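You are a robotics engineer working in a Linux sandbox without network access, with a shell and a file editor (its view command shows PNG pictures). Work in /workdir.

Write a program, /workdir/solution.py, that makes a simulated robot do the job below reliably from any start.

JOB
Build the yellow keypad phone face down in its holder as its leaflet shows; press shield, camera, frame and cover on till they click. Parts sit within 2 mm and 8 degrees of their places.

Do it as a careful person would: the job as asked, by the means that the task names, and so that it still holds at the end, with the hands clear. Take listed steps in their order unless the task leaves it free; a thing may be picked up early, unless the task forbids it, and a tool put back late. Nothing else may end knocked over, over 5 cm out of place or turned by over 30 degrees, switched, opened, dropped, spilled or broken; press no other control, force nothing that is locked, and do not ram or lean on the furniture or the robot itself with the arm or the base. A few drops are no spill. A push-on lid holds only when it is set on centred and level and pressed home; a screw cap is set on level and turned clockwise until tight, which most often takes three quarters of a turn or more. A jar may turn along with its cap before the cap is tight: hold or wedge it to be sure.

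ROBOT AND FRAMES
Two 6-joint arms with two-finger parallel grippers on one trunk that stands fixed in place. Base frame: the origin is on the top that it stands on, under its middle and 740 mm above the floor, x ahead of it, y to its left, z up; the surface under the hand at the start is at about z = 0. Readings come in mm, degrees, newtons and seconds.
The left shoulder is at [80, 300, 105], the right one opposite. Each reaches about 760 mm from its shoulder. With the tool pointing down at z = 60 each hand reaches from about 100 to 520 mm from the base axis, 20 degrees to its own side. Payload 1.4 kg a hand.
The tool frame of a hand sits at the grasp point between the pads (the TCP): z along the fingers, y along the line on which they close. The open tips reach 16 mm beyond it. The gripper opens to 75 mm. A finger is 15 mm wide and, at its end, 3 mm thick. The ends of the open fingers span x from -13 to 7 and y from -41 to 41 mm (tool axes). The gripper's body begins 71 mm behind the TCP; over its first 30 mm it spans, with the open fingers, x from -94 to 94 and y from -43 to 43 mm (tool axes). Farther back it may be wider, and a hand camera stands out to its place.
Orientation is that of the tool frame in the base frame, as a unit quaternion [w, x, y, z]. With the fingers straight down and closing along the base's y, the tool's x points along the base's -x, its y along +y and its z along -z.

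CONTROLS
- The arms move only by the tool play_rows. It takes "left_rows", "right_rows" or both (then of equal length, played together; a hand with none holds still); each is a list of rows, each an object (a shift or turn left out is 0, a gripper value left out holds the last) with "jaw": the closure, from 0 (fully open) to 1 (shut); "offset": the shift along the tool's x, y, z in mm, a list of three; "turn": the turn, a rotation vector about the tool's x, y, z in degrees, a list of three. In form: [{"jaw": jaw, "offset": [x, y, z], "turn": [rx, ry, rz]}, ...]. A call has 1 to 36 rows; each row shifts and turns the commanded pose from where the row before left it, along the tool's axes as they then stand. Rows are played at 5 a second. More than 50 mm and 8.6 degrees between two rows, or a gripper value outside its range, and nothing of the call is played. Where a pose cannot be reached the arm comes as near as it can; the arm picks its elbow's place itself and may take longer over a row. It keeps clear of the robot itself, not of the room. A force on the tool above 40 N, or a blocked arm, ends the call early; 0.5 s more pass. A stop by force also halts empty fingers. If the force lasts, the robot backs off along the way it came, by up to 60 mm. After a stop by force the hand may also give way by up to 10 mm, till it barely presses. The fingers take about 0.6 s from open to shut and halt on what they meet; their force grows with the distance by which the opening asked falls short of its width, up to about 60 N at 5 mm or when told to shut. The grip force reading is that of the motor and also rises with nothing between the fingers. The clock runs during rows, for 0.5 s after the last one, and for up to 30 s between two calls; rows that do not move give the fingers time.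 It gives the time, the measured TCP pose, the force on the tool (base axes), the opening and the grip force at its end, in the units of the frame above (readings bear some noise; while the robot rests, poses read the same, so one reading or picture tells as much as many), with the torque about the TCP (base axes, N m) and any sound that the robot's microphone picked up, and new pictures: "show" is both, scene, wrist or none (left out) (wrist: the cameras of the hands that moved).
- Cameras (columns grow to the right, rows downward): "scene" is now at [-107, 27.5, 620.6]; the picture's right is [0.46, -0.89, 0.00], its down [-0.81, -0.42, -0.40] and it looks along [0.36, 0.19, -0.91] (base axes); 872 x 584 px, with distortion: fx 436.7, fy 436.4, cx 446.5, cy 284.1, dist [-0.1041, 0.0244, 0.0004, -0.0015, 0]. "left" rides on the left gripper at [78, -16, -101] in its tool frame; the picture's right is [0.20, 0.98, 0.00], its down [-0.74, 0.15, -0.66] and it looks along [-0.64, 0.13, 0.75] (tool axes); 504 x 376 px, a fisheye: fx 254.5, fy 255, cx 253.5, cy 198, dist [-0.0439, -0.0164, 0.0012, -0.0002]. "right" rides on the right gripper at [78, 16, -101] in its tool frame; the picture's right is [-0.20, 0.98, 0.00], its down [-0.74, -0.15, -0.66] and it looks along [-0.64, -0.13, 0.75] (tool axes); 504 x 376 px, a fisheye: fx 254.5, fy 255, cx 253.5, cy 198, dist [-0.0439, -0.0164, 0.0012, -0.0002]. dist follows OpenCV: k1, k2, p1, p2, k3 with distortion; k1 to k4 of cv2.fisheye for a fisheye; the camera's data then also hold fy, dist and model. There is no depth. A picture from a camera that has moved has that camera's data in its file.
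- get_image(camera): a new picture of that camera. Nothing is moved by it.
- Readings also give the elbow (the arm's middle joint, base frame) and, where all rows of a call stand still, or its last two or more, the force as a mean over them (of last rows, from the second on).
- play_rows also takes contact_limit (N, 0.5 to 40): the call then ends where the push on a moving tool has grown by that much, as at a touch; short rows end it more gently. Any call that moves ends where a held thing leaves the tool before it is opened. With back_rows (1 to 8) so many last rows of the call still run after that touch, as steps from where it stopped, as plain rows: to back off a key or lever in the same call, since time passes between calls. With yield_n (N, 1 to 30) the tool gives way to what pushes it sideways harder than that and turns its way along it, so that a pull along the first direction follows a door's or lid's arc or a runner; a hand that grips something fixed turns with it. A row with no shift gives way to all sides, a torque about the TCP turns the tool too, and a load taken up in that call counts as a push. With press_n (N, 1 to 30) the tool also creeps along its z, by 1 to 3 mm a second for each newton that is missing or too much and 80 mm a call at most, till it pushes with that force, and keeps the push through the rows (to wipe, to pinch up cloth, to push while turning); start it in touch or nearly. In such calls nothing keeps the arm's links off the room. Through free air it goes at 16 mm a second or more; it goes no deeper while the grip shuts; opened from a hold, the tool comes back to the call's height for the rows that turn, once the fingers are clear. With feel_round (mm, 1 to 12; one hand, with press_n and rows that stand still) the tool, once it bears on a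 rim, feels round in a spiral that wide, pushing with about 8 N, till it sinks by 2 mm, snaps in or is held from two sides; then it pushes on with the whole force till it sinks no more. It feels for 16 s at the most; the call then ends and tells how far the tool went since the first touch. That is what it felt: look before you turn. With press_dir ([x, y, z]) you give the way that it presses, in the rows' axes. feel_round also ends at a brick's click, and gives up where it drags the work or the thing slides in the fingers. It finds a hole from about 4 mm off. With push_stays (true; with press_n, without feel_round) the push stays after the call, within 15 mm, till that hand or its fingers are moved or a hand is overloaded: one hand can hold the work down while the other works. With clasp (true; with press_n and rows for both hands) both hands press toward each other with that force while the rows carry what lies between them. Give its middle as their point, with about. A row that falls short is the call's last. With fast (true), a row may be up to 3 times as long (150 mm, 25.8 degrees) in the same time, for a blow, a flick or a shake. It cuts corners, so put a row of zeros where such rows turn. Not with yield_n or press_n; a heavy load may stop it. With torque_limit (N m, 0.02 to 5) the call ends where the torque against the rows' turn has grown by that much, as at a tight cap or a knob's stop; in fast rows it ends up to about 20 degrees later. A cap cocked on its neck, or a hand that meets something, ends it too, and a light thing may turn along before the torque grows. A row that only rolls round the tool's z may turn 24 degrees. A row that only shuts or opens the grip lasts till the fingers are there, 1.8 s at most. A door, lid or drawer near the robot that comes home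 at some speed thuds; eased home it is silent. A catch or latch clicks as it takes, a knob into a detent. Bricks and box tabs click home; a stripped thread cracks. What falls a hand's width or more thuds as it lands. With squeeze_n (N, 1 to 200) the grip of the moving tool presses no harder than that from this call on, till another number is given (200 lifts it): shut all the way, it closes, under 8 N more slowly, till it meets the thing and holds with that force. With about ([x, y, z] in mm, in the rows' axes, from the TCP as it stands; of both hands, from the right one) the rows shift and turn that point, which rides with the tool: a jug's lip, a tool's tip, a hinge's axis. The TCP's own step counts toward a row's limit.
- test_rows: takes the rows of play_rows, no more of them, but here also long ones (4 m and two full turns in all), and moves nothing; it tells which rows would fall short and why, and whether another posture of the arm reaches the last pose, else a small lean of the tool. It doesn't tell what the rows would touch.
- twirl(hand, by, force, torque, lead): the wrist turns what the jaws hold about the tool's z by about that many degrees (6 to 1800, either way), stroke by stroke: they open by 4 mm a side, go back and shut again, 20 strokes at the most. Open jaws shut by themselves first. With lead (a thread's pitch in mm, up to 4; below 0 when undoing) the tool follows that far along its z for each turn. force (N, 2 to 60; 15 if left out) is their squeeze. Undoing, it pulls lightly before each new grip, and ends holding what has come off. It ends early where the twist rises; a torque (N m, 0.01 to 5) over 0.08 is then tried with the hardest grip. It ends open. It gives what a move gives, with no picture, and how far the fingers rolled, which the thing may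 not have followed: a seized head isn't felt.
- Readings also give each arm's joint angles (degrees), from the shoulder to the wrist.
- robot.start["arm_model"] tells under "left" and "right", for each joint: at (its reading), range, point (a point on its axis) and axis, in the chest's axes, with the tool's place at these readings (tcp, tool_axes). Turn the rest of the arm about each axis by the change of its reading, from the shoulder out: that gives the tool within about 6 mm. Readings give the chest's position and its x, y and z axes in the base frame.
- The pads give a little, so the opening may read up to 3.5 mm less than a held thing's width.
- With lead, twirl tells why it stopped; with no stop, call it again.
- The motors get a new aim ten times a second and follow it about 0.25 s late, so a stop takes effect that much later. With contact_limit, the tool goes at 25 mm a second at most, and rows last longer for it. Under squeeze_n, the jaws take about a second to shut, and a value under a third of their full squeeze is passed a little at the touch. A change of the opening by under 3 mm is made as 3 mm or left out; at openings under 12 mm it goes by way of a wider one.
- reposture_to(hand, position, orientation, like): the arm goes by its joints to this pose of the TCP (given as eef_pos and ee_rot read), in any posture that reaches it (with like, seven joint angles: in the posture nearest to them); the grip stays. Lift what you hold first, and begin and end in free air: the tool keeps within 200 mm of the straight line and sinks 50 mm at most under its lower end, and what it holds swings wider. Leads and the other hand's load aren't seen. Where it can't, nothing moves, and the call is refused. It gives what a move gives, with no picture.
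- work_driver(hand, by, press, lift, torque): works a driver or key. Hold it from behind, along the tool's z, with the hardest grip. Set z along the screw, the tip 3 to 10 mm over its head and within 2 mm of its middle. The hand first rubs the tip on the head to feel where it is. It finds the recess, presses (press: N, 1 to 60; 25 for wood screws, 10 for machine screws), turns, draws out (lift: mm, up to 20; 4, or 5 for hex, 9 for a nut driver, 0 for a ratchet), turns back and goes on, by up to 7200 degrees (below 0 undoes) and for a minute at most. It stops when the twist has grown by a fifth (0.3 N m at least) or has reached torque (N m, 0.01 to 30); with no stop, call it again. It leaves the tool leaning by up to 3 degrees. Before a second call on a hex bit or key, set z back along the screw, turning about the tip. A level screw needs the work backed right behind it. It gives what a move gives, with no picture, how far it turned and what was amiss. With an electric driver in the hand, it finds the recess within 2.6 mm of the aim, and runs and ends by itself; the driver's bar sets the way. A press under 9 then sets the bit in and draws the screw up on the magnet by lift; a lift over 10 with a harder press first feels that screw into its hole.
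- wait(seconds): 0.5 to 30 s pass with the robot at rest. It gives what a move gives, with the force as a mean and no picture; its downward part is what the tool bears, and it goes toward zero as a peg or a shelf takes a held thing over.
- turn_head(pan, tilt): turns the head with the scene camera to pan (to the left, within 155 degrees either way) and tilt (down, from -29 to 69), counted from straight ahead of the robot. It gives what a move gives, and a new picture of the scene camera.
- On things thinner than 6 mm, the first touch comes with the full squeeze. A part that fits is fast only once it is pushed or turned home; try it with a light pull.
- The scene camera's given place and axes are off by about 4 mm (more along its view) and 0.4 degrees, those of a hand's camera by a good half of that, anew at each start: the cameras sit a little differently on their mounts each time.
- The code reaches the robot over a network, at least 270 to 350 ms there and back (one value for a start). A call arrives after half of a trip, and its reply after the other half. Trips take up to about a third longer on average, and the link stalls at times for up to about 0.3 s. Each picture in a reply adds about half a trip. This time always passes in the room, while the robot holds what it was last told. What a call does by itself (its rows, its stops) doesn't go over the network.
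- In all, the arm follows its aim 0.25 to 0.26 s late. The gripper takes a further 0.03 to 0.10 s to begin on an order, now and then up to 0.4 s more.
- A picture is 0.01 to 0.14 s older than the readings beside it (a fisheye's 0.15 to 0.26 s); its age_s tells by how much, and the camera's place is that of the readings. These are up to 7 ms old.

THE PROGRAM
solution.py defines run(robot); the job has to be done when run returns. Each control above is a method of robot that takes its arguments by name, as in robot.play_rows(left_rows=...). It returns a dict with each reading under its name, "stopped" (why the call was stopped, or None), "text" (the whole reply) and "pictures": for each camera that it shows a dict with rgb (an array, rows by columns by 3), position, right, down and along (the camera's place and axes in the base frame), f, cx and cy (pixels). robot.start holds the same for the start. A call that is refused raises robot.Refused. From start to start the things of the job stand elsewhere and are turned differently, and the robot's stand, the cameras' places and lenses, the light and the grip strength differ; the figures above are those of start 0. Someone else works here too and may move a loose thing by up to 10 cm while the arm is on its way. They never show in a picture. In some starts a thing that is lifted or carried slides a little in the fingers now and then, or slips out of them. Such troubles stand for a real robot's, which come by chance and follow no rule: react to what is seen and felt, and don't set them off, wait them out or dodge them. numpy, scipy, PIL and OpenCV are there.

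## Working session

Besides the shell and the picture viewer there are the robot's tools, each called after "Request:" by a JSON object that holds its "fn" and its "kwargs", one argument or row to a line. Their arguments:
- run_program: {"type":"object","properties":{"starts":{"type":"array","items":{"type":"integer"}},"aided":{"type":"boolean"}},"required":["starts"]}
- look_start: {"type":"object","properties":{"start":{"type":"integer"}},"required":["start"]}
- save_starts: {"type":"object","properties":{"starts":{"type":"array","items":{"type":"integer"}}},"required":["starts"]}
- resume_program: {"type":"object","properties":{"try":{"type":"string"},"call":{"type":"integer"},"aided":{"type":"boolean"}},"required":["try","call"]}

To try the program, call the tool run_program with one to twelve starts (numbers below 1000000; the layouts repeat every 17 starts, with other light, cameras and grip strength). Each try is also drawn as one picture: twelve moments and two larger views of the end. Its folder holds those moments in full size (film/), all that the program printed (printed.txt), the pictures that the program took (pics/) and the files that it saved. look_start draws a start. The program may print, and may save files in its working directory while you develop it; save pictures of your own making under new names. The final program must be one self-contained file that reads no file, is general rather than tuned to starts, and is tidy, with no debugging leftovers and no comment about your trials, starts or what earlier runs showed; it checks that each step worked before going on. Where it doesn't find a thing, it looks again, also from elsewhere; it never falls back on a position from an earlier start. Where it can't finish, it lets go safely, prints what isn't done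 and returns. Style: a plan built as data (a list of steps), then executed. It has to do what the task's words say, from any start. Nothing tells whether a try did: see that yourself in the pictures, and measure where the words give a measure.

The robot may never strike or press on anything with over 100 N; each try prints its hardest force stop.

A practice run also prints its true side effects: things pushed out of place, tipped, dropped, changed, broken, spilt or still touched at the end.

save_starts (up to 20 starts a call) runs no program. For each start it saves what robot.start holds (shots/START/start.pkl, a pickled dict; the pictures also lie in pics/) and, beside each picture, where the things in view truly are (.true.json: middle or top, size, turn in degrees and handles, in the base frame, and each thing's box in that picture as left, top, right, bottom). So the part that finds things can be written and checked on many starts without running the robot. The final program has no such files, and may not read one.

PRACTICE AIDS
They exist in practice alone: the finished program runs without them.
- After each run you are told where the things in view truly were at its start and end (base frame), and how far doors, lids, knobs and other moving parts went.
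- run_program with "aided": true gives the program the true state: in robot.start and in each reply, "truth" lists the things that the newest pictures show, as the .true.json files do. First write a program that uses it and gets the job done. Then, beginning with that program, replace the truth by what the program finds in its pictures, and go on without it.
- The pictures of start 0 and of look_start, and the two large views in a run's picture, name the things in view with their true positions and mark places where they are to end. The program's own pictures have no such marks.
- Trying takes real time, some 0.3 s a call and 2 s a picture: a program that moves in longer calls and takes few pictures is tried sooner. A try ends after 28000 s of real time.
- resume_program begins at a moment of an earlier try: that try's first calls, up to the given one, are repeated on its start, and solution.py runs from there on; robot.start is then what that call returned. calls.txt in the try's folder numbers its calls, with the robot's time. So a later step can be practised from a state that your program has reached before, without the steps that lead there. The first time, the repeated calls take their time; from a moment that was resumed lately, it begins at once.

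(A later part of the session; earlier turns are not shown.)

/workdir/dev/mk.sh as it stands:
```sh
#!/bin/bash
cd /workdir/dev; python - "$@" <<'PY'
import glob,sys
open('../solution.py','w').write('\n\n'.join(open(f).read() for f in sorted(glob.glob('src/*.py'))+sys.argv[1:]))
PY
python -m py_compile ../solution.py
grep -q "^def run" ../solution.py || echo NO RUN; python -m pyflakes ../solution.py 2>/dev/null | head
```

Request:
{"fn": "run_program", "kwargs": {
  "starts": [0,1,2,3,4,5,6,7,8,9,10,14],
  "aided": true
}}

```text
start 0: the program ran to its end; ended at 18 s after 7 calls; force stops 0; side effects: none; picture: runs/019_start0/film.png
truly, at the start (base frame, mm): front shell middle [295.0, 276.0, 18.0], turned -74.0 degrees; rubber keypad middle [273.0, 41.0, 16.0], turned -87.0 degrees; display module middle [162.0, 165.0, 2.0], turned -85.0 degrees; blue earpiece middle [255.0, -37.0, 15.0], turned -87.0 degrees; circuit board middle [271.0, 359.0, 15.0], turned -74.0 degrees; torch lamp middle [457.0, -27.0, 8.0], turned 88.0 degrees; vibration motor middle [405.0, -29.0, 16.0], turned -87.0 degrees; ringer speaker middle [445.0, -27.0, 15.0], turned -87.0 degrees; sim card middle [483.0, -25.0, 13.0], turned -87.0 degrees; green battery middle [441.0, 50.0, 16.0], turned -87.0 degrees; shield can middle [425.0, 242.0, 2.0], turned -6.0 degrees; square camera middle [330.0, -33.0, 15.0], turned -87.0 degrees; inner frame middle [247.0, 442.0, 18.0], turned -74.0 degrees; battery cover middle [222.0, 524.0, 17.0], turned -74.0 degrees; screen bracket middle [425.0, -264.0, 9.0], turned -90.0 degrees; dimmer knob middle [365.0, -242.0, 9.0], turned -90.0 degrees
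truly, at the end (base frame, mm): front shell middle [295.0, 276.0, 18.0], turned -74.0 degrees; rubber keypad middle [273.0, 41.0, 16.0], turned -87.0 degrees; display module middle [162.0, 165.0, 2.0], turned -85.0 degrees; blue earpiece middle [255.0, -37.0, 15.0], turned -87.0 degrees; circuit board middle [271.0, 359.0, 15.0], turned -74.0 degrees; vibration motor middle [405.0, -29.0, 16.0], turned -87.0 degrees; ringer speaker middle [445.0, -27.0, 15.0], turned -87.0 degrees; sim card middle [483.0, -25.0, 13.0], turned -87.0 degrees; green battery middle [441.0, 50.0, 16.0], turned -87.0 degrees; shield can middle [425.0, 242.0, 2.0], turned -6.0 degrees; square camera middle [330.0, -33.0, 15.0], turned -87.0 degrees; inner frame middle [247.0, 442.0, 18.0], turned -74.0 degrees; battery cover middle [222.0, 524.0, 17.0], turned -74.0 degrees; housing rack middle [259.0, 400.0, 7.0], turned -74.0 degrees; microscope base middle [330.0, -470.0, 20.0], turned -90.0 degrees; focus arm middle [296.0, -612.0, 20.0], turned -90.0 degrees
end(dict(i=len(LOG)-1,camera=picture.camera,name=name,without=without,guess=g,fit=(f.place,f.information,f.match,f.seen),snap=snap,root=world.pose(root_of(world,name),picture.camera),hidden=np.packbits(hidden)))
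                                                                                                                                                                                                         ~~~~~~~~~~~^^^^^^^^
TypeError: Expected an input array of integer or boolean data type

start 1: the program ran to its end; ended at 17 s after 7 calls; force stops 0; side effects: none; picture: runs/019_start1/film.png
truly, at the start (base frame, mm): front shell middle [387.0, 94.0, 18.0], turned -84.0 degrees; rubber keypad middle [184.0, -143.0, 16.0], turned -94.0 degrees; display module middle [455.0, -30.0, 6.0], turned -140.0 degrees; blue earpiece middle [156.0, -218.0, 15.0], turned -94.0 degrees; circuit board middle [378.0, 179.0, 15.0], turned -84.0 degrees; torch lamp middle [347.0, -212.0, 8.0], turned -12.0 degrees; vibration motor middle [306.0, -228.0, 16.0], turned -94.0 degrees; ringer speaker middle [346.0, -231.0, 15.0], turned -94.0 degrees; sim card middle [384.0, -233.0, 13.0], turned -94.0 degrees; green battery middle [351.0, -154.0, 16.0], turned -94.0 degrees; shield can middle [230.0, 27.0, 2.0], turned 141.0 degrees; square camera middle [231.0, -223.0, 15.0], turned -94.0 degrees; inner frame middle [369.0, 265.0, 18.0], turned -84.0 degrees; battery cover middle [361.0, 351.0, 17.0], turned -84.0 degrees; zoom lens middle [330.0, -372.0, 48.0], turned -90.0 degrees; housing rack middle [374.0, 222.0, 7.0], turned -84.0 degrees
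truly, at the end (base frame, mm): front shell middle [387.0, 94.0, 18.0], turned -84.0 degrees; rubber keypad middle [184.0, -143.0, 16.0], turned -94.0 degrees; display module middle [455.0, -30.0, 6.0], turned -140.0 degrees; blue earpiece middle [156.0, -218.0, 15.0], turned -94.0 degrees; circuit board middle [378.0, 179.0, 15.0], turned -84.0 degrees; torch lamp middle [347.0, -212.0, 8.0], turned -12.0 degrees; vibration motor middle [306.0, -228.0, 16.0], turned -94.0 degrees; ringer speaker middle [346.0, -231.0, 15.0], turned -94.0 degrees; sim card middle [384.0, -233.0, 13.0], turned -94.0 degrees; green battery middle [351.0, -154.0, 16.0], turned -94.0 degrees; shield can middle [230.0, 27.0, 2.0], turned 141.0 degrees; square camera middle [231.0, -223.0, 15.0], turned -94.0 degrees; inner frame middle [369.0, 265.0, 18.0], turned -84.0 degrees; battery cover middle [361.0, 351.0, 17.0], turned -84.0 degrees; spacer tube middle [305.0, -442.0, 23.0], turned -90.0 degrees; collar middle [240.0, -442.0, 6.0], turned -90.0 degrees
end(dict(i=len(LOG)-1,camera=picture.camera,name=name,without=without,guess=g,fit=(f.place,f.information,f.match,f.seen),snap=snap,root=world.pose(root_of(world,name),picture.camera),hidden=np.packbits(hidden)))
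                                                                                                                                                                                                         ~~~~~~~~~~~^^^^^^^^
TypeError: Expected an input array of integer or boolean data type

start 2: the program ran to its end; ended at 18 s after 7 calls; force stops 0; side effects: none; picture: runs/019_start2/film.png
truly, at the start (base frame, mm): front shell middle [331.0, 293.0, 18.0], turned -77.0 degrees; rubber keypad middle [275.0, 70.0, 16.0], turned -90.0 degrees; display module middle [500.0, -19.0, 10.0], turned 174.0 degrees; blue earpiece middle [253.0, -7.0, 15.0], turned -90.0 degrees; circuit board middle [311.0, 377.0, 15.0], turned -77.0 degrees; torch lamp middle [512.0, 253.0, 2.0], turned -177.0 degrees; vibration motor middle [403.0, -7.0, 16.0], turned -90.0 degrees; ringer speaker middle [443.0, -7.0, 15.0], turned -90.0 degrees; sim card middle [482.0, -7.0, 16.0], turned -90.0 degrees; green battery middle [443.0, 70.0, 16.0], turned -90.0 degrees; shield can middle [118.0, 17.0, 2.0], turned -123.0 degrees; square camera middle [328.0, -7.0, 15.0], turned -90.0 degrees; inner frame middle [292.0, 461.0, 18.0], turned -77.0 degrees; battery cover middle [272.0, 544.0, 17.0], turned -77.0 degrees; screen bracket middle [425.0, -264.0, 9.0], turned -90.0 degrees; dimmer knob middle [365.0, -242.0, 9.0], turned -90.0 degrees
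truly, at the end (base frame, mm): front shell middle [331.0, 293.0, 18.0], turned -77.0 degrees; rubber keypad middle [275.0, 70.0, 16.0], turned -90.0 degrees; display module middle [500.0, -19.0, 10.0], turned 174.0 degrees; blue earpiece middle [253.0, -7.0, 15.0], turned -90.0 degrees; circuit board middle [311.0, 377.0, 15.0], turned -77.0 degrees; torch lamp middle [512.0, 253.0, 2.0], turned -177.0 degrees; vibration motor middle [403.0, -7.0, 16.0], turned -90.0 degrees; ringer speaker middle [443.0, -7.0, 15.0], turned -90.0 degrees; green battery middle [443.0, 70.0, 16.0], turned -90.0 degrees; shield can middle [118.0, 17.0, 2.0], turned -123.0 degrees; inner frame middle [292.0, 461.0, 18.0], turned -77.0 degrees; battery cover middle [272.0, 544.0, 17.0], turned -77.0 degrees; housing rack middle [301.0, 419.0, 7.0], turned -77.0 degrees; microscope base middle [330.0, -470.0, 20.0], turned -90.0 degrees; focus arm middle [296.0, -612.0, 20.0], turned -90.0 degrees; lamp bracket middle [297.0, -323.0, 10.0], turned -90.0 degrees
end(dict(i=len(LOG)-1,camera=picture.camera,name=name,without=without,guess=g,fit=(f.place,f.information,f.match,f.seen),snap=snap,root=world.pose(root_of(world,name),picture.camera),hidden=np.packbits(hidden)))
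                                                                                                                                                                                                         ~~~~~~~~~~~^^^^^^^^
TypeError: Expected an input array of integer or boolean data type

start 3: the program ran to its end; ended at 18 s after 7 calls; force stops 0; side effects: none; picture: runs/019_start3/film.png
truly, at the start (base frame, mm): front shell middle [370.0, -18.0, 18.0], turned -88.0 degrees; rubber keypad middle [277.0, -243.0, 16.0], turned -91.0 degrees; display module middle [182.0, -55.0, 2.0], turned -36.0 degrees; blue earpiece middle [254.0, -319.0, 15.0], turned -91.0 degrees; circuit board middle [367.0, 68.0, 15.0], turned -88.0 degrees; torch lamp middle [205.0, -221.0, 2.0], turned -97.0 degrees; vibration motor middle [404.0, -321.0, 16.0], turned -91.0 degrees; ringer speaker middle [444.0, -322.0, 15.0], turned -91.0 degrees; sim card middle [482.0, -322.0, 13.0], turned -91.0 degrees; green battery middle [445.0, -245.0, 16.0], turned -91.0 degrees; shield can middle [211.0, -121.0, 2.0], turned -55.0 degrees; square camera middle [329.0, -320.0, 15.0], turned -91.0 degrees; inner frame middle [365.0, 154.0, 18.0], turned -88.0 degrees; battery cover middle [362.0, 240.0, 17.0], turned -88.0 degrees; small parts rack middle [367.0, -279.0, 7.0], turned -91.0 degrees; sim tray packet middle [305.0, 375.0, 14.0], turned -15.0 degrees
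truly, at the end (base frame, mm): front shell middle [370.0, -18.0, 18.0], turned -88.0 degrees; rubber keypad middle [277.0, -243.0, 16.0], turned -91.0 degrees; display module middle [182.0, -55.0, 2.0], turned -36.0 degrees; blue earpiece middle [254.0, -319.0, 15.0], turned -91.0 degrees; circuit board middle [367.0, 68.0, 15.0], turned -88.0 degrees; torch lamp middle [205.0, -221.0, 2.0], turned -97.0 degrees; vibration motor middle [404.0, -321.0, 16.0], turned -91.0 degrees; ringer speaker middle [444.0, -322.0, 15.0], turned -91.0 degrees; sim card middle [482.0, -322.0, 13.0], turned -91.0 degrees; green battery middle [445.0, -245.0, 16.0], turned -91.0 degrees; shield can middle [211.0, -121.0, 2.0], turned -55.0 degrees; square camera middle [329.0, -320.0, 15.0], turned -91.0 degrees; inner frame middle [365.0, 154.0, 18.0], turned -88.0 degrees; battery cover middle [362.0, 240.0, 17.0], turned -88.0 degrees; microscope camera middle [245.0, -470.0, 21.0], turned -90.0 degrees; zoom lens middle [330.0, -472.0, 48.0], turned -90.0 degrees
end(dict(i=len(LOG)-1,camera=picture.camera,name=name,without=without,guess=g,fit=(f.place,f.information,f.match,f.seen),snap=snap,root=world.pose(root_of(world,name),picture.camera),hidden=np.packbits(hidden)))
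                                                                                                                                                                                                         ~~~~~~~~~~~^^^^^^^^
TypeError: Expected an input array of integer or boolean data type

start 4: the program ran to its end; ended at 18 s after 7 calls; force stops 0; side effects: none; picture: runs/019_start4/film.png
truly, at the start (base frame, mm): front shell middle [368.0, 91.0, 18.0], turned -92.0 degrees; rubber keypad middle [202.0, -132.0, 16.0], turned -87.0 degrees; display module middle [135.0, -206.0, 5.0], turned 100.0 degrees; blue earpiece middle [183.0, -210.0, 15.0], turned -87.0 degrees; circuit board middle [371.0, 177.0, 15.0], turned -92.0 degrees; torch lamp middle [485.0, -22.0, 2.0], turned -89.0 degrees; vibration motor middle [333.0, -203.0, 16.0], turned -87.0 degrees; ringer speaker middle [373.0, -201.0, 15.0], turned -87.0 degrees; sim card middle [411.0, -200.0, 13.0], turned -87.0 degrees; green battery middle [370.0, -125.0, 16.0], turned -87.0 degrees; shield can middle [483.0, -122.0, 2.0], turned 33.0 degrees; square camera middle [258.0, -206.0, 15.0], turned -87.0 degrees; inner frame middle [374.0, 263.0, 18.0], turned -92.0 degrees; battery cover middle [377.0, 349.0, 17.0], turned -92.0 degrees; zoom lens middle [330.0, -372.0, 48.0], turned -90.0 degrees; housing rack middle [373.0, 220.0, 7.0], turned -92.0 degrees
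truly, at the end (base frame, mm): front shell middle [368.0, 91.0, 18.0], turned -92.0 degrees; rubber keypad middle [202.0, -132.0, 16.0], turned -87.0 degrees; display module middle [135.0, -206.0, 5.0], turned 100.0 degrees; blue earpiece middle [183.0, -210.0, 15.0], turned -87.0 degrees; circuit board middle [371.0, 177.0, 15.0], turned -92.0 degrees; torch lamp middle [485.0, -22.0, 2.0], turned -89.0 degrees; vibration motor middle [333.0, -203.0, 16.0], turned -87.0 degrees; ringer speaker middle [373.0, -201.0, 15.0], turned -87.0 degrees; sim card middle [411.0, -200.0, 13.0], turned -87.0 degrees; green battery middle [370.0, -125.0, 16.0], turned -87.0 degrees; shield can middle [483.0, -122.0, 2.0], turned 33.0 degrees; square camera middle [258.0, -206.0, 15.0], turned -87.0 degrees; inner frame middle [374.0, 263.0, 18.0], turned -92.0 degrees; battery cover middle [377.0, 349.0, 17.0], turned -92.0 degrees; spacer tube middle [305.0, -442.0, 23.0], turned -90.0 degrees; collar middle [240.0, -442.0, 6.0], turned -90.0 degrees
end(dict(i=len(LOG)-1,camera=picture.camera,name=name,without=without,guess=g,fit=(f.place,f.information,f.match,f.seen),snap=snap,root=world.pose(root_of(world,name),picture.camera),hidden=np.packbits(hidden)))
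                                                                                                                                                                                                         ~~~~~~~~~~~^^^^^^^^
TypeError: Expected an input array of integer or boolean data type

start 5: the program ran to its end; ended at 17 s after 7 calls; force stops 0; side effects: none; picture: runs/019_start5/film.png
truly, at the start (base frame, mm): front shell middle [218.0, 36.0, 18.0], turned -100.0 degrees; rubber keypad middle [264.0, -170.0, 16.0], turned -90.0 degrees; display module middle [125.0, -135.0, 2.0], turned -56.0 degrees; blue earpiece middle [242.0, -247.0, 15.0], turned -90.0 degrees; circuit board middle [232.0, 120.0, 15.0], turned -100.0 degrees; torch lamp middle [189.0, -299.0, 2.0], turned -135.0 degrees; vibration motor middle [392.0, -248.0, 16.0], turned -90.0 degrees; ringer speaker middle [432.0, -248.0, 15.0], turned -90.0 degrees; sim card middle [470.0, -248.0, 13.0], turned -90.0 degrees; green battery middle [432.0, -171.0, 16.0], turned -90.0 degrees; shield can middle [252.0, -270.0, 8.0], turned 86.0 degrees; square camera middle [317.0, -248.0, 15.0], turned -90.0 degrees; inner frame middle [247.0, 205.0, 18.0], turned -100.0 degrees; battery cover middle [261.0, 290.0, 17.0], turned -100.0 degrees; clamp nut middle [315.0, -355.0, 12.0], turned -90.0 degrees; small parts rack middle [354.0, -206.0, 7.0], turned -90.0 degrees
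truly, at the end (base frame, mm): front shell middle [218.0, 36.0, 18.0], turned -100.0 degrees; rubber keypad middle [264.0, -170.0, 16.0], turned -90.0 degrees; display module middle [125.0, -135.0, 2.0], turned -56.0 degrees; blue earpiece middle [242.0, -247.0, 15.0], turned -90.0 degrees; circuit board middle [232.0, 120.0, 15.0], turned -100.0 degrees; torch lamp middle [189.0, -299.0, 2.0], turned -135.0 degrees; vibration motor middle [392.0, -248.0, 16.0], turned -90.0 degrees; ringer speaker middle [432.0, -248.0, 15.0], turned -90.0 degrees; sim card middle [470.0, -248.0, 13.0], turned -90.0 degrees; green battery middle [432.0, -171.0, 16.0], turned -90.0 degrees; shield can middle [252.0, -270.0, 8.0], turned 86.0 degrees; square camera middle [317.0, -248.0, 15.0], turned -90.0 degrees; inner frame middle [247.0, 205.0, 18.0], turned -100.0 degrees; battery cover middle [261.0, 290.0, 17.0], turned -100.0 degrees; microscope camera middle [245.0, -420.0, 21.0], turned -90.0 degrees; zoom lens middle [330.0, -422.0, 48.0], turned -90.0 degrees
end(dict(i=len(LOG)-1,camera=picture.camera,name=name,without=without,guess=g,fit=(f.place,f.information,f.match,f.seen),snap=snap,root=world.pose(root_of(world,name),picture.camera),hidden=np.packbits(hidden)))
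                                                                                                                                                                                                         ~~~~~~~~~~~^^^^^^^^
TypeError: Expected an input array of integer or boolean data type

start 6: the program ran to its end; ended at 18 s after 7 calls; force stops 0; side effects: none; picture: runs/019_start6/film.png
truly, at the start (base frame, mm): front shell middle [416.0, -39.0, 18.0], turned -92.0 degrees; rubber keypad middle [283.0, -230.0, 16.0], turned -91.0 degrees; display module middle [122.0, -184.0, 2.0], turned -43.0 degrees; blue earpiece middle [260.0, -307.0, 15.0], turned -91.0 degrees; circuit board middle [418.0, 47.0, 15.0], turned -92.0 degrees; torch lamp middle [408.0, 9.0, 8.0], turned 17.0 degrees; vibration motor middle [410.0, -309.0, 16.0], turned -91.0 degrees; ringer speaker middle [450.0, -309.0, 15.0], turned -91.0 degrees; sim card middle [488.0, -310.0, 13.0], turned -91.0 degrees; green battery middle [451.0, -232.0, 16.0], turned -91.0 degrees; shield can middle [483.0, -332.0, 8.0], turned -36.0 degrees; square camera middle [335.0, -308.0, 15.0], turned -91.0 degrees; inner frame middle [420.0, 133.0, 18.0], turned -92.0 degrees; battery cover middle [423.0, 219.0, 17.0], turned -92.0 degrees; small parts rack middle [372.0, -266.0, 7.0], turned -91.0 degrees; sim tray packet middle [305.0, 375.0, 14.0], turned -15.0 degrees
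truly, at the end (base frame, mm): front shell middle [416.0, -39.0, 18.0], turned -92.0 degrees; rubber keypad middle [283.0, -230.0, 16.0], turned -91.0 degrees; display module middle [122.0, -184.0, 2.0], turned -43.0 degrees; blue earpiece middle [260.0, -307.0, 15.0], turned -91.0 degrees; circuit board middle [418.0, 47.0, 15.0], turned -92.0 degrees; vibration motor middle [410.0, -309.0, 16.0], turned -91.0 degrees; ringer speaker middle [450.0, -309.0, 15.0], turned -91.0 degrees; sim card middle [488.0, -310.0, 13.0], turned -91.0 degrees; green battery middle [451.0, -232.0, 16.0], turned -91.0 degrees; shield can middle [483.0, -332.0, 8.0], turned -36.0 degrees; square camera middle [335.0, -308.0, 15.0], turned -91.0 degrees; inner frame middle [420.0, 133.0, 18.0], turned -92.0 degrees; battery cover middle [423.0, 219.0, 17.0], turned -92.0 degrees; microscope camera middle [245.0, -470.0, 21.0], turned -90.0 degrees; zoom lens middle [330.0, -472.0, 48.0], turned -90.0 degrees; collar middle [240.0, -542.0, 6.0], turned -90.0 degrees
end(dict(i=len(LOG)-1,camera=picture.camera,name=name,without=without,guess=g,fit=(f.place,f.information,f.match,f.seen),snap=snap,root=world.pose(root_of(world,name),picture.camera),hidden=np.packbits(hidden)))
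                                                                                                                                                                                                         ~~~~~~~~~~~^^^^^^^^
TypeError: Expected an input array of integer or boolean data type

start 7: the program ran to its end; ended at 19 s after 7 calls; force stops 0; side effects: none; picture: runs/019_start7/film.png
truly, at the start (base frame, mm): front shell middle [302.0, 115.0, 18.0], turned -70.0 degrees; rubber keypad middle [275.0, -130.0, 16.0], turned -90.0 degrees; display module middle [180.0, -50.0, 2.0], turned 91.0 degrees; blue earpiece middle [253.0, -207.0, 15.0], turned -90.0 degrees; circuit board middle [273.0, 196.0, 15.0], turned -70.0 degrees; torch lamp middle [446.0, 8.0, 2.0], turned -40.0 degrees; vibration motor middle [403.0, -207.0, 16.0], turned -90.0 degrees; ringer speaker middle [443.0, -207.0, 15.0], turned -90.0 degrees; sim card middle [481.0, -207.0, 13.0], turned -90.0 degrees; green battery middle [443.0, -130.0, 16.0], turned -90.0 degrees; shield can middle [496.0, 28.0, 2.0], turned 4.0 degrees; square camera middle [328.0, -207.0, 15.0], turned -90.0 degrees; inner frame middle [244.0, 277.0, 18.0], turned -70.0 degrees; battery cover middle [215.0, 358.0, 17.0], turned -70.0 degrees; zoom lens middle [330.0, -372.0, 48.0], turned -90.0 degrees; clamp nut middle [315.0, -305.0, 12.0], turned -90.0 degrees
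truly, at the end (base frame, mm): front shell middle [302.0, 115.0, 18.0], turned -70.0 degrees; rubber keypad middle [275.0, -130.0, 16.0], turned -90.0 degrees; display module middle [180.0, -50.0, 2.0], turned 91.0 degrees; blue earpiece middle [253.0, -207.0, 15.0], turned -90.0 degrees; circuit board middle [273.0, 196.0, 15.0], turned -70.0 degrees; vibration motor middle [403.0, -207.0, 16.0], turned -90.0 degrees; ringer speaker middle [443.0, -207.0, 15.0], turned -90.0 degrees; sim card middle [481.0, -207.0, 13.0], turned -90.0 degrees; green battery middle [443.0, -130.0, 16.0], turned -90.0 degrees; shield can middle [496.0, 28.0, 2.0], turned 4.0 degrees; square camera middle [328.0, -207.0, 15.0], turned -90.0 degrees; inner frame middle [244.0, 277.0, 18.0], turned -70.0 degrees; battery cover middle [215.0, 358.0, 17.0], turned -70.0 degrees; collar middle [240.0, -442.0, 6.0], turned -90.0 degrees; spacer tube middle [305.0, -442.0, 23.0], turned -90.0 degrees; sim tray packet middle [305.0, 475.0, 14.0], turned -15.0 degrees
end(dict(i=len(LOG)-1,camera=picture.camera,name=name,without=without,guess=g,fit=(f.place,f.information,f.match,f.seen),snap=snap,root=world.pose(root_of(world,name),picture.camera),hidden=np.packbits(hidden)))
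                                                                                                                                                                                                         ~~~~~~~~~~~^^^^^^^^
TypeError: Expected an input array of integer or boolean data type

start 8: the program ran to its end; ended at 18 s after 7 calls; force stops 0; side effects: none; picture: runs/019_start8/film.png
truly, at the start (base frame, mm): front shell middle [259.0, -18.0, 18.0], turned -79.0 degrees; rubber keypad middle [290.0, -231.0, 16.0], turned -98.0 degrees; display module middle [374.0, -263.0, 14.0], turned 117.0 degrees; blue earpiece middle [258.0, -304.0, 15.0], turned -98.0 degrees; circuit board middle [242.0, 66.0, 15.0], turned -79.0 degrees; torch lamp middle [489.0, -120.0, 2.0], turned -32.0 degrees; vibration motor middle [406.0, -324.0, 16.0], turned -98.0 degrees; ringer speaker middle [446.0, -330.0, 15.0], turned -98.0 degrees; sim card middle [484.0, -335.0, 13.0], turned -98.0 degrees; green battery middle [456.0, -254.0, 16.0], turned -98.0 degrees; shield can middle [471.0, -354.0, 11.0], turned 1.0 degrees; square camera middle [332.0, -314.0, 15.0], turned -98.0 degrees; inner frame middle [225.0, 151.0, 18.0], turned -79.0 degrees; battery cover middle [208.0, 235.0, 17.0], turned -79.0 degrees; small parts rack middle [374.0, -278.0, 7.0], turned -98.0 degrees; sim tray packet middle [305.0, 375.0, 14.0], turned -15.0 degrees
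truly, at the end (base frame, mm): front shell middle [259.0, -18.0, 18.0], turned -79.0 degrees; rubber keypad middle [290.0, -231.0, 16.0], turned -98.0 degrees; display module middle [374.0, -263.0, 14.0], turned 117.0 degrees; blue earpiece middle [258.0, -304.0, 15.0], turned -98.0 degrees; circuit board middle [242.0, 66.0, 15.0], turned -79.0 degrees; torch lamp middle [489.0, -120.0, 2.0], turned -32.0 degrees; vibration motor middle [406.0, -324.0, 16.0], turned -98.0 degrees; ringer speaker middle [446.0, -330.0, 15.0], turned -98.0 degrees; sim card middle [484.0, -335.0, 13.0], turned -98.0 degrees; green battery middle [456.0, -254.0, 16.0], turned -98.0 degrees; shield can middle [471.0, -354.0, 11.0], turned 1.0 degrees; square camera middle [332.0, -314.0, 15.0], turned -98.0 degrees; inner frame middle [225.0, 151.0, 18.0], turned -79.0 degrees; battery cover middle [208.0, 235.0, 17.0], turned -79.0 degrees; microscope camera middle [245.0, -470.0, 21.0], turned -90.0 degrees; zoom lens middle [330.0, -472.0, 48.0], turned -90.0 degrees
end(dict(i=len(LOG)-1,camera=picture.camera,name=name,without=without,guess=g,fit=(f.place,f.information,f.match,f.seen),snap=snap,root=world.pose(root_of(world,name),picture.camera),hidden=np.packbits(hidden)))
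                                                                                                                                                                                                         ~~~~~~~~~~~^^^^^^^^
TypeError: Expected an input array of integer or boolean data type

start 9: the program ran to its end; ended at 18 s after 7 calls; force stops 0; side effects: none; picture: runs/019_start9/film.png
truly, at the start (base frame, mm): front shell middle [411.0, 99.0, 18.0], turned -86.0 degrees; rubber keypad middle [174.0, -121.0, 16.0], turned -93.0 degrees; display module middle [224.0, 34.0, 2.0], turned -152.0 degrees; blue earpiece middle [149.0, -197.0, 15.0], turned -93.0 degrees; circuit board middle [405.0, 185.0, 15.0], turned -86.0 degrees; torch lamp middle [445.0, -80.0, 2.0], turned 87.0 degrees; vibration motor middle [299.0, -203.0, 16.0], turned -93.0 degrees; ringer speaker middle [338.0, -205.0, 15.0], turned -93.0 degrees; sim card middle [376.0, -207.0, 13.0], turned -93.0 degrees; green battery middle [342.0, -128.0, 16.0], turned -93.0 degrees; shield can middle [486.0, -42.0, 2.0], turned 74.0 degrees; square camera middle [224.0, -200.0, 15.0], turned -93.0 degrees; inner frame middle [398.0, 271.0, 18.0], turned -86.0 degrees; battery cover middle [392.0, 357.0, 17.0], turned -86.0 degrees; housing rack middle [402.0, 228.0, 7.0], turned -86.0 degrees; zoom lens middle [330.0, -372.0, 48.0], turned -90.0 degrees
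truly, at the end (base frame, mm): front shell middle [411.0, 99.0, 18.0], turned -86.0 degrees; rubber keypad middle [174.0, -121.0, 16.0], turned -93.0 degrees; display module middle [224.0, 34.0, 2.0], turned -152.0 degrees; blue earpiece middle [149.0, -197.0, 15.0], turned -93.0 degrees; circuit board middle [405.0, 185.0, 15.0], turned -86.0 degrees; vibration motor middle [299.0, -203.0, 16.0], turned -93.0 degrees; ringer speaker middle [338.0, -205.0, 15.0], turned -93.0 degrees; sim card middle [376.0, -207.0, 13.0], turned -93.0 degrees; green battery middle [342.0, -128.0, 16.0], turned -93.0 degrees; shield can middle [486.0, -42.0, 2.0], turned 74.0 degrees; square camera middle [224.0, -200.0, 15.0], turned -93.0 degrees; inner frame middle [398.0, 271.0, 18.0], turned -86.0 degrees; battery cover middle [392.0, 357.0, 17.0], turned -86.0 degrees; spacer tube middle [305.0, -442.0, 23.0], turned -90.0 degrees; collar middle [240.0, -442.0, 6.0], turned -90.0 degrees; sim tray packet middle [305.0, 475.0, 14.0], turned -15.0 degrees
end(dict(i=len(LOG)-1,camera=picture.camera,name=name,without=without,guess=g,fit=(f.place,f.information,f.match,f.seen),snap=snap,root=world.pose(root_of(world,name),picture.camera),hidden=np.packbits(hidden)))
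                                                                                                                                                                                                         ~~~~~~~~~~~^^^^^^^^
TypeError: Expected an input array of integer or boolean data type

start 10: the program ran to its end; ended at 18 s after 7 calls; force stops 0; side effects: none; picture: runs/019_start10/film.png
truly, at the start (base frame, mm): front shell middle [324.0, 299.0, 18.0], turned -100.0 degrees; rubber keypad middle [265.0, 42.0, 16.0], turned -88.0 degrees; display module middle [156.0, 266.0, 2.0], turned 23.0 degrees; blue earpiece middle [246.0, -36.0, 15.0], turned -88.0 degrees; circuit board middle [339.0, 384.0, 15.0], turned -100.0 degrees; torch lamp middle [228.0, -54.0, 8.0], turned -1.0 degrees; vibration motor middle [396.0, -30.0, 16.0], turned -88.0 degrees; ringer speaker middle [436.0, -29.0, 15.0], turned -88.0 degrees; sim card middle [474.0, -28.0, 13.0], turned -88.0 degrees; green battery middle [433.0, 48.0, 16.0], turned -88.0 degrees; shield can middle [122.0, 89.0, 2.0], turned 2.0 degrees; square camera middle [321.0, -33.0, 15.0], turned -88.0 degrees; inner frame middle [354.0, 469.0, 18.0], turned -100.0 degrees; battery cover middle [369.0, 553.0, 17.0], turned -100.0 degrees; screen bracket middle [425.0, -264.0, 9.0], turned -90.0 degrees; dimmer knob middle [365.0, -242.0, 9.0], turned -90.0 degrees
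truly, at the end (base frame, mm): front shell middle [324.0, 299.0, 18.0], turned -100.0 degrees; rubber keypad middle [265.0, 42.0, 16.0], turned -88.0 degrees; display module middle [156.0, 266.0, 2.0], turned 23.0 degrees; blue earpiece middle [246.0, -36.0, 15.0], turned -88.0 degrees; circuit board middle [339.0, 384.0, 15.0], turned -100.0 degrees; torch lamp middle [228.0, -54.0, 8.0], turned -1.0 degrees; vibration motor middle [396.0, -30.0, 16.0], turned -88.0 degrees; ringer speaker middle [436.0, -29.0, 15.0], turned -88.0 degrees; sim card middle [474.0, -28.0, 13.0], turned -88.0 degrees; green battery middle [433.0, 48.0, 16.0], turned -88.0 degrees; shield can middle [122.0, 89.0, 2.0], turned 2.0 degrees; square camera middle [321.0, -33.0, 15.0], turned -88.0 degrees; inner frame middle [354.0, 469.0, 18.0], turned -100.0 degrees; battery cover middle [369.0, 553.0, 17.0], turned -100.0 degrees; microscope base middle [330.0, -470.0, 20.0], turned -90.0 degrees; housing rack middle [347.0, 426.0, 7.0], turned -100.0 degrees
end(dict(i=len(LOG)-1,camera=picture.camera,name=name,without=without,guess=g,fit=(f.place,f.information,f.match,f.seen),snap=snap,root=world.pose(root_of(world,name),picture.camera),hidden=np.packbits(hidden)))
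                                                                                                                                                                                                         ~~~~~~~~~~~^^^^^^^^
TypeError: Expected an input array of integer or boolean data type

start 14: the program ran to its end; ended at 18 s after 7 calls; force stops 0; side effects: none; picture: runs/019_start14/film.png
truly, at the start (base frame, mm): front shell middle [214.0, 11.0, 18.0], turned -101.0 degrees; rubber keypad middle [277.0, -222.0, 16.0], turned -95.0 degrees; display module middle [407.0, 33.0, 2.0], turned -98.0 degrees; blue earpiece middle [248.0, -297.0, 15.0], turned -95.0 degrees; circuit board middle [230.0, 95.0, 15.0], turned -101.0 degrees; vibration motor middle [398.0, -310.0, 16.0], turned -95.0 degrees; ringer speaker middle [438.0, -313.0, 15.0], turned -95.0 degrees; sim card middle [476.0, -317.0, 13.0], turned -95.0 degrees; green battery middle [445.0, -237.0, 16.0], turned -95.0 degrees; shield can middle [416.0, -377.0, 2.0], turned -29.0 degrees; square camera middle [323.0, -303.0, 15.0], turned -95.0 degrees; inner frame middle [246.0, 180.0, 18.0], turned -101.0 degrees; battery cover middle [262.0, 264.0, 17.0], turned -101.0 degrees; small parts rack middle [364.0, -265.0, 7.0], turned -95.0 degrees; sim tray packet middle [305.0, 375.0, 14.0], turned -15.0 degrees; clamp nut middle [315.0, -405.0, 12.0], turned -90.0 degrees
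truly, at the end (base frame, mm): front shell middle [214.0, 11.0, 18.0], turned -101.0 degrees; rubber keypad middle [277.0, -222.0, 16.0], turned -95.0 degrees; display module middle [407.0, 33.0, 2.0], turned -98.0 degrees; blue earpiece middle [248.0, -297.0, 15.0], turned -95.0 degrees; circuit board middle [230.0, 95.0, 15.0], turned -101.0 degrees; torch lamp middle [439.0, -347.0, 4.0], turned 151.0 degrees; vibration motor middle [398.0, -310.0, 16.0], turned -95.0 degrees; ringer speaker middle [438.0, -313.0, 15.0], turned -95.0 degrees; sim card middle [476.0, -317.0, 13.0], turned -95.0 degrees; green battery middle [445.0, -237.0, 16.0], turned -95.0 degrees; shield can middle [416.0, -377.0, 2.0], turned -29.0 degrees; square camera middle [323.0, -303.0, 15.0], turned -95.0 degrees; inner frame middle [246.0, 180.0, 18.0], turned -101.0 degrees; battery cover middle [262.0, 264.0, 17.0], turned -101.0 degrees; microscope camera middle [245.0, -470.0, 21.0], turned -90.0 degrees; zoom lens middle [330.0, -472.0, 48.0], turned -90.0 degrees
end(dict(i=len(LOG)-1,camera=picture.camera,name=name,without=without,guess=g,fit=(f.place,f.information,f.match,f.seen),snap=snap,root=world.pose(root_of(world,name),picture.camera),hidden=np.packbits(hidden)))
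                                                                                                                                                                                                         ~~~~~~~~~~~^^^^^^^^
TypeError: Expected an input array of integer or boolean data type
```

```bash
cd /workdir/dev; sed -i 's/hidden=np.packbits(hidden)))/hidden=None if hidden is None else np.packbits(hidden)))/' x_dev.py; ./mk.sh x_dev.py; cat w.py; cat pics.py; cat ../runs/019_start0/lines.txt | head -20
```

```text
# loads the final-style sources for offline work
import glob, pickle, time, json, os
for f in sorted(glob.glob('/workdir/dev/src/*.py')): exec(compile(open(f).read(),f,'exec'))
from cam import tile, save
np.set_printoptions(linewidth=200,suppress=True,precision=2)
def unslim(p): return dict(p,rgb=cv2.imdecode(np.frombuffer(p['rgb'],np.uint8),1)) if isinstance(p['rgb'],bytes) else p
def unslim_reply(o): return dict(o,pictures={c:unslim(p) for c,p in (o.get('pictures') or {}).items()})
def tpose(t): return flat(*t['centre'][:2],t['foot_top_z'][0],t['yaw'])
S8=[0,1,2,3,4,5,6,8,10,12,13,14]
NAMES={'shell':'front shell','keypad':'rubber keypad','display':'display module','earpiece':'blue earpiece','board':'circuit board','lamp':'torch lamp','motor':'vibration motor','speaker':'ringer speaker','sim':'sim card','battery':'green battery','shield':'shield can','camera':'square camera','frame':'inner frame','cover':'battery cover'}
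def show(p,shape,T,cell=0.5,window=None,hidden=None):
    lo,hi=window or (shape.low-8,shape.high+8)
    sh=Sheet(np.array(lo),np.array(hi),shape.level,cell); im,val=sh.sample(p,T,hidden); c,cv=sh.paint(shape,inv(T)[:3,3])
    return np.hstack([(im*(0.4+0.8*val[...,None]))[::-1],dress(c,cv,im,val,0.45/cell)[::-1]*1.2])
class Fake:
    def __init__(s,start): s.start=start
import sys
from w import *
def load(run): return pickle.load(open('/workdir/runs/%s/log.pkl'%run,'rb'))
def sheet(run,calls,cols=3,crop=(110,60,400,330),scale=1.5):
    LOG,_=load(run); ims=[]
    for i in calls:
        for c,p in LOG[i][2]['pictures'].items():
            im=unslim(p)['rgb']
            if c!='scene' and crop: im=im[crop[1]:crop[3],crop[0]:crop[2]]
            im=cv2.resize(im,None,fx=scale,fy=scale,interpolation=cv2.INTER_CUBIC); cv2.putText(im,'%d %s'%(i,c),(5,18),0,0.6,(255,0,0),2); ims.append(im)
    save(tile(ims,cols))
def obs(run,name):
    LOG,OBS=load(run); out=[]
    for o in OBS:
        if o['name']==name and o['camera']!='scene' and o['camera'].split()[0] in LOG[o['i']][2]['pictures']:
            p=Picture(unslim(LOG[o['i']][2]['pictures'][o['camera'].split()[0]]),o['camera'])
            o['p']=p; o['hid']=np.unpackbits(o['hidden'])[:p.hidden.size].reshape(p.hidden.shape); o['run']=run; out.append(o)
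    return out
[0] ===== survey
[7] Traceback (most recent call last):
  File "solution.py", line 2035, in run
    try: experiment(robot)
         ~~~~~~~~~~^^^^^^^
  File "solution.py", line 2032, in experiment
    def experiment(robot): _run(robot)
                           ~~~~^^^^^^^
  File "solution.py", line 1987, in run
    getattr(job, step)(*arguments)
    ~~~~~~~~~~~~~~~~~~^^^^^^^^^^^^
  File "solution.py", line 1829, in survey
    if all([name in world.places or self.spot_fixture(picture, name) for name in FIXTURES]):
                                    ~~~~~~~~~~~~~~~~~^^^^^^^^^^^^^^^
  File "solution.py", line 1842, in spot_fixture
    found = observe(world, picture, name, None)
  File "solution.py", line 2020, in observe
    OBS.append(dict(i=len(LOG)-1,camera=picture.camera,name=name,without=without,guess=g,fit=(f.place,f.information,f.match,f.seen),snap=snap,root=world.pose(root_of(world,name),picture.camera),hidden=np.packbits(hidden)))
                                                                                                                                                                                                         ~~~~~~~~~~~^^^^^^^^
TypeError: Expected an input array of integer or boolean data type
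```

Request:
{"fn": "run_program", "kwargs": {
  "starts": [0,1,2,8,14],
  "aided": true
}}

```text
start 0: the program ran to its end; ended at 3756 s after 893 calls; force stops 0; side effects: key sim on the floor; picture: runs/020_start0/film.png
truly, at the start (base frame, mm): front shell middle [295.0, 276.0, 18.0], turned -74.0 degrees; rubber keypad middle [273.0, 41.0, 16.0], turned -87.0 degrees; display module middle [162.0, 165.0, 2.0], turned -85.0 degrees; blue earpiece middle [255.0, -37.0, 15.0], turned -87.0 degrees; circuit board middle [271.0, 359.0, 15.0], turned -74.0 degrees; torch lamp middle [457.0, -27.0, 8.0], turned 88.0 degrees; vibration motor middle [405.0, -29.0, 16.0], turned -87.0 degrees; ringer speaker middle [445.0, -27.0, 15.0], turned -87.0 degrees; sim card middle [483.0, -25.0, 13.0], turned -87.0 degrees; green battery middle [441.0, 50.0, 16.0], turned -87.0 degrees; shield can middle [425.0, 242.0, 2.0], turned -6.0 degrees; square camera middle [330.0, -33.0, 15.0], turned -87.0 degrees; inner frame middle [247.0, 442.0, 18.0], turned -74.0 degrees; battery cover middle [222.0, 524.0, 17.0], turned -74.0 degrees; screen bracket middle [425.0, -264.0, 9.0], turned -90.0 degrees; dimmer knob middle [365.0, -242.0, 9.0], turned -90.0 degrees
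truly, at the end (base frame, mm): front shell middle [345.0, 170.0, 27.0], turned -90.0 degrees; circuit board middle [344.0, 170.0, 29.0], turned -90.0 degrees; vibration motor middle [377.0, 186.0, 31.0], turned -90.0 degrees; ringer speaker middle [443.0, -16.0, 15.0], turned -79.0 degrees; green battery middle [439.0, 55.0, 16.0], turned -86.0 degrees; shield can middle [377.0, 163.0, 31.0], turned -90.0 degrees; square camera middle [397.0, 170.0, 31.0], turned -90.0 degrees; inner frame middle [247.0, 442.0, 18.0], turned -74.0 degrees; battery cover middle [222.0, 524.0, 17.0], turned -74.0 degrees; housing rack middle [259.0, 400.0, 7.0], turned -74.0 degrees; microscope base middle [330.0, -470.0, 20.0], turned -90.0 degrees; focus arm middle [296.0, -612.0, 20.0], turned -90.0 degrees; lamp bracket middle [297.0, -323.0, 10.0], turned -90.0 degrees; collar middle [240.0, -242.0, 6.0], turned -90.0 degrees; spacer tube middle [305.0, -242.0, 23.0], turned -90.0 degrees; ring light middle [430.0, -612.0, 11.0], turned -90.0 degrees
Stopped: the sim is nowhere to be seen. Not done: fit sim, fit speaker, check motor lamp sim speaker, fit frame, press frame, fit battery, fit cover, press cover, check shell

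start 1: the program ran to its end; ended at 3828 s after 1225 calls; force stops 0; side effects: none; picture: runs/020_start1/film.png
truly, at the start (base frame, mm): front shell middle [387.0, 94.0, 18.0], turned -84.0 degrees; rubber keypad middle [184.0, -143.0, 16.0], turned -94.0 degrees; display module middle [455.0, -30.0, 6.0], turned -140.0 degrees; blue earpiece middle [156.0, -218.0, 15.0], turned -94.0 degrees; circuit board middle [378.0, 179.0, 15.0], turned -84.0 degrees; torch lamp middle [347.0, -212.0, 8.0], turned -12.0 degrees; vibration motor middle [306.0, -228.0, 16.0], turned -94.0 degrees; ringer speaker middle [346.0, -231.0, 15.0], turned -94.0 degrees; sim card middle [384.0, -233.0, 13.0], turned -94.0 degrees; green battery middle [351.0, -154.0, 16.0], turned -94.0 degrees; shield can middle [230.0, 27.0, 2.0], turned 141.0 degrees; square camera middle [231.0, -223.0, 15.0], turned -94.0 degrees; inner frame middle [369.0, 265.0, 18.0], turned -84.0 degrees; battery cover middle [361.0, 351.0, 17.0], turned -84.0 degrees; zoom lens middle [330.0, -372.0, 48.0], turned -90.0 degrees; housing rack middle [374.0, 222.0, 7.0], turned -84.0 degrees
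truly, at the end (base frame, mm): front shell middle [345.0, -30.0, 27.0], turned -90.0 degrees; circuit board middle [344.0, -31.0, 29.0], turned -90.0 degrees; torch lamp middle [397.0, -15.0, 31.0], turned 0.0 degrees; vibration motor middle [377.0, -15.0, 31.0], turned -90.0 degrees; ringer speaker middle [346.0, -231.0, 15.0], turned -94.0 degrees; sim card middle [384.0, -233.0, 13.0], turned -94.0 degrees; green battery middle [351.0, -154.0, 16.0], turned -94.0 degrees; shield can middle [377.0, -38.0, 31.0], turned 90.0 degrees; square camera middle [397.0, -31.0, 31.0], turned -90.0 degrees; inner frame middle [369.0, 265.0, 18.0], turned -84.0 degrees; battery cover middle [361.0, 351.0, 17.0], turned -84.0 degrees; collar middle [240.0, -442.0, 6.0], turned -90.0 degrees; spacer tube middle [305.0, -442.0, 23.0], turned -90.0 degrees; sim tray packet middle [305.0, 475.0, 14.0], turned -15.0 degrees; lamp bracket middle [297.0, -523.0, 10.0], turned -90.0 degrees; microscope camera middle [245.0, -370.0, 21.0], turned -90.0 degrees
Stopped: the lamp does not go into its seat. Not done: fit lamp, fit sim, fit speaker, check motor lamp sim speaker, fit frame, press frame, fit battery, fit cover, press cover, check shell

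start 2: the program ran to its end; ended at 844 s after 189 calls; force stops 0; side effects: none; picture: runs/020_start2/film.png
truly, at the start (base frame, mm): front shell middle [331.0, 293.0, 18.0], turned -77.0 degrees; rubber keypad middle [275.0, 70.0, 16.0], turned -90.0 degrees; display module middle [500.0, -19.0, 10.0], turned 174.0 degrees; blue earpiece middle [253.0, -7.0, 15.0], turned -90.0 degrees; circuit board middle [311.0, 377.0, 15.0], turned -77.0 degrees; torch lamp middle [512.0, 253.0, 2.0], turned -177.0 degrees; vibration motor middle [403.0, -7.0, 16.0], turned -90.0 degrees; ringer speaker middle [443.0, -7.0, 15.0], turned -90.0 degrees; sim card middle [482.0, -7.0, 16.0], turned -90.0 degrees; green battery middle [443.0, 70.0, 16.0], turned -90.0 degrees; shield can middle [118.0, 17.0, 2.0], turned -123.0 degrees; square camera middle [328.0, -7.0, 15.0], turned -90.0 degrees; inner frame middle [292.0, 461.0, 18.0], turned -77.0 degrees; battery cover middle [272.0, 544.0, 17.0], turned -77.0 degrees; screen bracket middle [425.0, -264.0, 9.0], turned -90.0 degrees; dimmer knob middle [365.0, -242.0, 9.0], turned -90.0 degrees
truly, at the end (base frame, mm): front shell middle [345.0, 170.0, 27.0], turned -90.0 degrees; rubber keypad middle [313.0, 170.0, 25.0], turned -90.0 degrees; display module middle [500.0, -19.0, 10.0], turned 174.0 degrees; blue earpiece middle [401.0, 170.0, 25.0], turned -90.0 degrees; circuit board middle [311.0, 377.0, 15.0], turned -77.0 degrees; vibration motor middle [403.0, -7.0, 16.0], turned -90.0 degrees; ringer speaker middle [443.0, -7.0, 15.0], turned -90.0 degrees; sim card middle [482.0, -7.0, 16.0], turned -90.0 degrees; green battery middle [443.0, 70.0, 16.0], turned -90.0 degrees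; shield can middle [118.0, 17.0, 2.0], turned -123.0 degrees; square camera middle [328.0, -7.0, 15.0], turned -90.0 degrees; inner frame middle [292.0, 461.0, 18.0], turned -77.0 degrees; battery cover middle [272.0, 544.0, 17.0], turned -77.0 degrees; microscope base middle [330.0, -470.0, 20.0], turned -90.0 degrees; housing rack middle [301.0, 419.0, 7.0], turned -77.0 degrees; focus arm middle [296.0, -612.0, 20.0], turned -90.0 degrees
Stopped: the display is nowhere to be seen. Not done: fit display, check shell earpiece keypad display, fit board, fit camera, press camera, fit shield, press shield, fit motor, fit lamp, fit sim, fit speaker, check motor lamp sim speaker, fit frame, press frame, fit battery, fit cover, press cover, check shell

start 8: the program ran to its end; ended at 1856 s after 506 calls; force stops 0; side effects: none; picture: runs/020_start8/film.png
truly, at the start (base frame, mm): front shell middle [259.0, -18.0, 18.0], turned -79.0 degrees; rubber keypad middle [290.0, -231.0, 16.0], turned -98.0 degrees; display module middle [374.0, -263.0, 14.0], turned 117.0 degrees; blue earpiece middle [258.0, -304.0, 15.0], turned -98.0 degrees; circuit board middle [242.0, 66.0, 15.0], turned -79.0 degrees; torch lamp middle [489.0, -120.0, 2.0], turned -32.0 degrees; vibration motor middle [406.0, -324.0, 16.0], turned -98.0 degrees; ringer speaker middle [446.0, -330.0, 15.0], turned -98.0 degrees; sim card middle [484.0, -335.0, 13.0], turned -98.0 degrees; green battery middle [456.0, -254.0, 16.0], turned -98.0 degrees; shield can middle [471.0, -354.0, 11.0], turned 1.0 degrees; square camera middle [332.0, -314.0, 15.0], turned -98.0 degrees; inner frame middle [225.0, 151.0, 18.0], turned -79.0 degrees; battery cover middle [208.0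, 235.0, 17.0], turned -79.0 degrees; small parts rack middle [374.0, -278.0, 7.0], turned -98.0 degrees; sim tray packet middle [305.0, 375.0, 14.0], turned -15.0 degrees
truly, at the end (base frame, mm): front shell middle [345.0, -130.0, 27.0], turned -90.0 degrees; rubber keypad middle [312.0, -130.0, 25.0], turned -90.0 degrees; circuit board middle [344.0, -130.0, 29.0], turned -90.0 degrees; torch lamp middle [489.0, -120.0, 2.0], turned -32.0 degrees; vibration motor middle [406.0, -324.0, 16.0], turned -98.0 degrees; ringer speaker middle [446.0, -330.0, 15.0], turned -98.0 degrees; sim card middle [484.0, -334.0, 13.0], turned -97.0 degrees; green battery middle [456.0, -254.0, 16.0], turned -98.0 degrees; shield can middle [266.0, -308.0, 12.0], turned 82.0 degrees; square camera middle [397.0, -130.0, 31.0], turned -90.0 degrees; inner frame middle [225.0, 151.0, 18.0], turned -79.0 degrees; battery cover middle [208.0, 235.0, 17.0], turned -79.0 degrees; microscope camera middle [245.0, -470.0, 21.0], turned -90.0 degrees; zoom lens middle [330.0, -472.0, 48.0], turned -90.0 degrees; spacer tube middle [305.0, -542.0, 23.0], turned -90.0 degrees; collar middle [240.0, -542.0, 6.0], turned -90.0 degrees
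Stopped: the shield is nowhere to be seen. Not done: fit shield, press shield, fit motor, fit lamp, fit sim, fit speaker, check motor lamp sim speaker, fit frame, press frame, fit battery, fit cover, press cover, check shell

start 14: the program ran to its end; ended at 1996 s after 627 calls; force stops 0; side effects: none; picture: runs/020_start14/film.png
truly, at the start (base frame, mm): front shell middle [214.0, 11.0, 18.0], turned -101.0 degrees; rubber keypad middle [277.0, -222.0, 16.0], turned -95.0 degrees; display module middle [407.0, 33.0, 2.0], turned -98.0 degrees; blue earpiece middle [248.0, -297.0, 15.0], turned -95.0 degrees; circuit board middle [230.0, 95.0, 15.0], turned -101.0 degrees; vibration motor middle [398.0, -310.0, 16.0], turned -95.0 degrees; ringer speaker middle [438.0, -313.0, 15.0], turned -95.0 degrees; sim card middle [476.0, -317.0, 13.0], turned -95.0 degrees; green battery middle [445.0, -237.0, 16.0], turned -95.0 degrees; shield can middle [416.0, -377.0, 2.0], turned -29.0 degrees; square camera middle [323.0, -303.0, 15.0], turned -95.0 degrees; inner frame middle [246.0, 180.0, 18.0], turned -101.0 degrees; battery cover middle [262.0, 264.0, 17.0], turned -101.0 degrees; small parts rack middle [364.0, -265.0, 7.0], turned -95.0 degrees; sim tray packet middle [305.0, 375.0, 14.0], turned -15.0 degrees; clamp nut middle [315.0, -405.0, 12.0], turned -90.0 degrees
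truly, at the end (base frame, mm): front shell middle [345.0, -130.0, 27.0], turned -90.0 degrees; rubber keypad middle [313.0, -130.0, 25.0], turned -90.0 degrees; display module middle [366.0, -130.0, 25.0], turned -90.0 degrees; circuit board middle [345.0, -130.0, 29.0], turned -90.0 degrees; torch lamp middle [439.0, -347.0, 4.0], turned 151.0 degrees; vibration motor middle [378.0, -115.0, 31.0], turned -90.0 degrees; ringer speaker middle [438.0, -313.0, 15.0], turned -95.0 degrees; sim card middle [476.0, -317.0, 13.0], turned -95.0 degrees; green battery middle [444.0, -237.0, 16.0], turned -95.0 degrees; shield can middle [378.0, -137.0, 31.0], turned 90.0 degrees; square camera middle [398.0, -130.0, 31.0], turned -90.0 degrees; inner frame middle [246.0, 180.0, 18.0], turned -101.0 degrees; battery cover middle [262.0, 264.0, 17.0], turned -101.0 degrees; microscope camera middle [245.0, -470.0, 21.0], turned -90.0 degrees; zoom lens middle [330.0, -472.0, 48.0], turned -90.0 degrees; collar middle [240.0, -542.0, 6.0], turned -90.0 degrees
Stopped: the motor does not go into its seat. Not done: fit motor, fit lamp, fit sim, fit speaker, check motor lamp sim speaker, fit frame, press frame, fit battery, fit cover, press cover, check shell
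```

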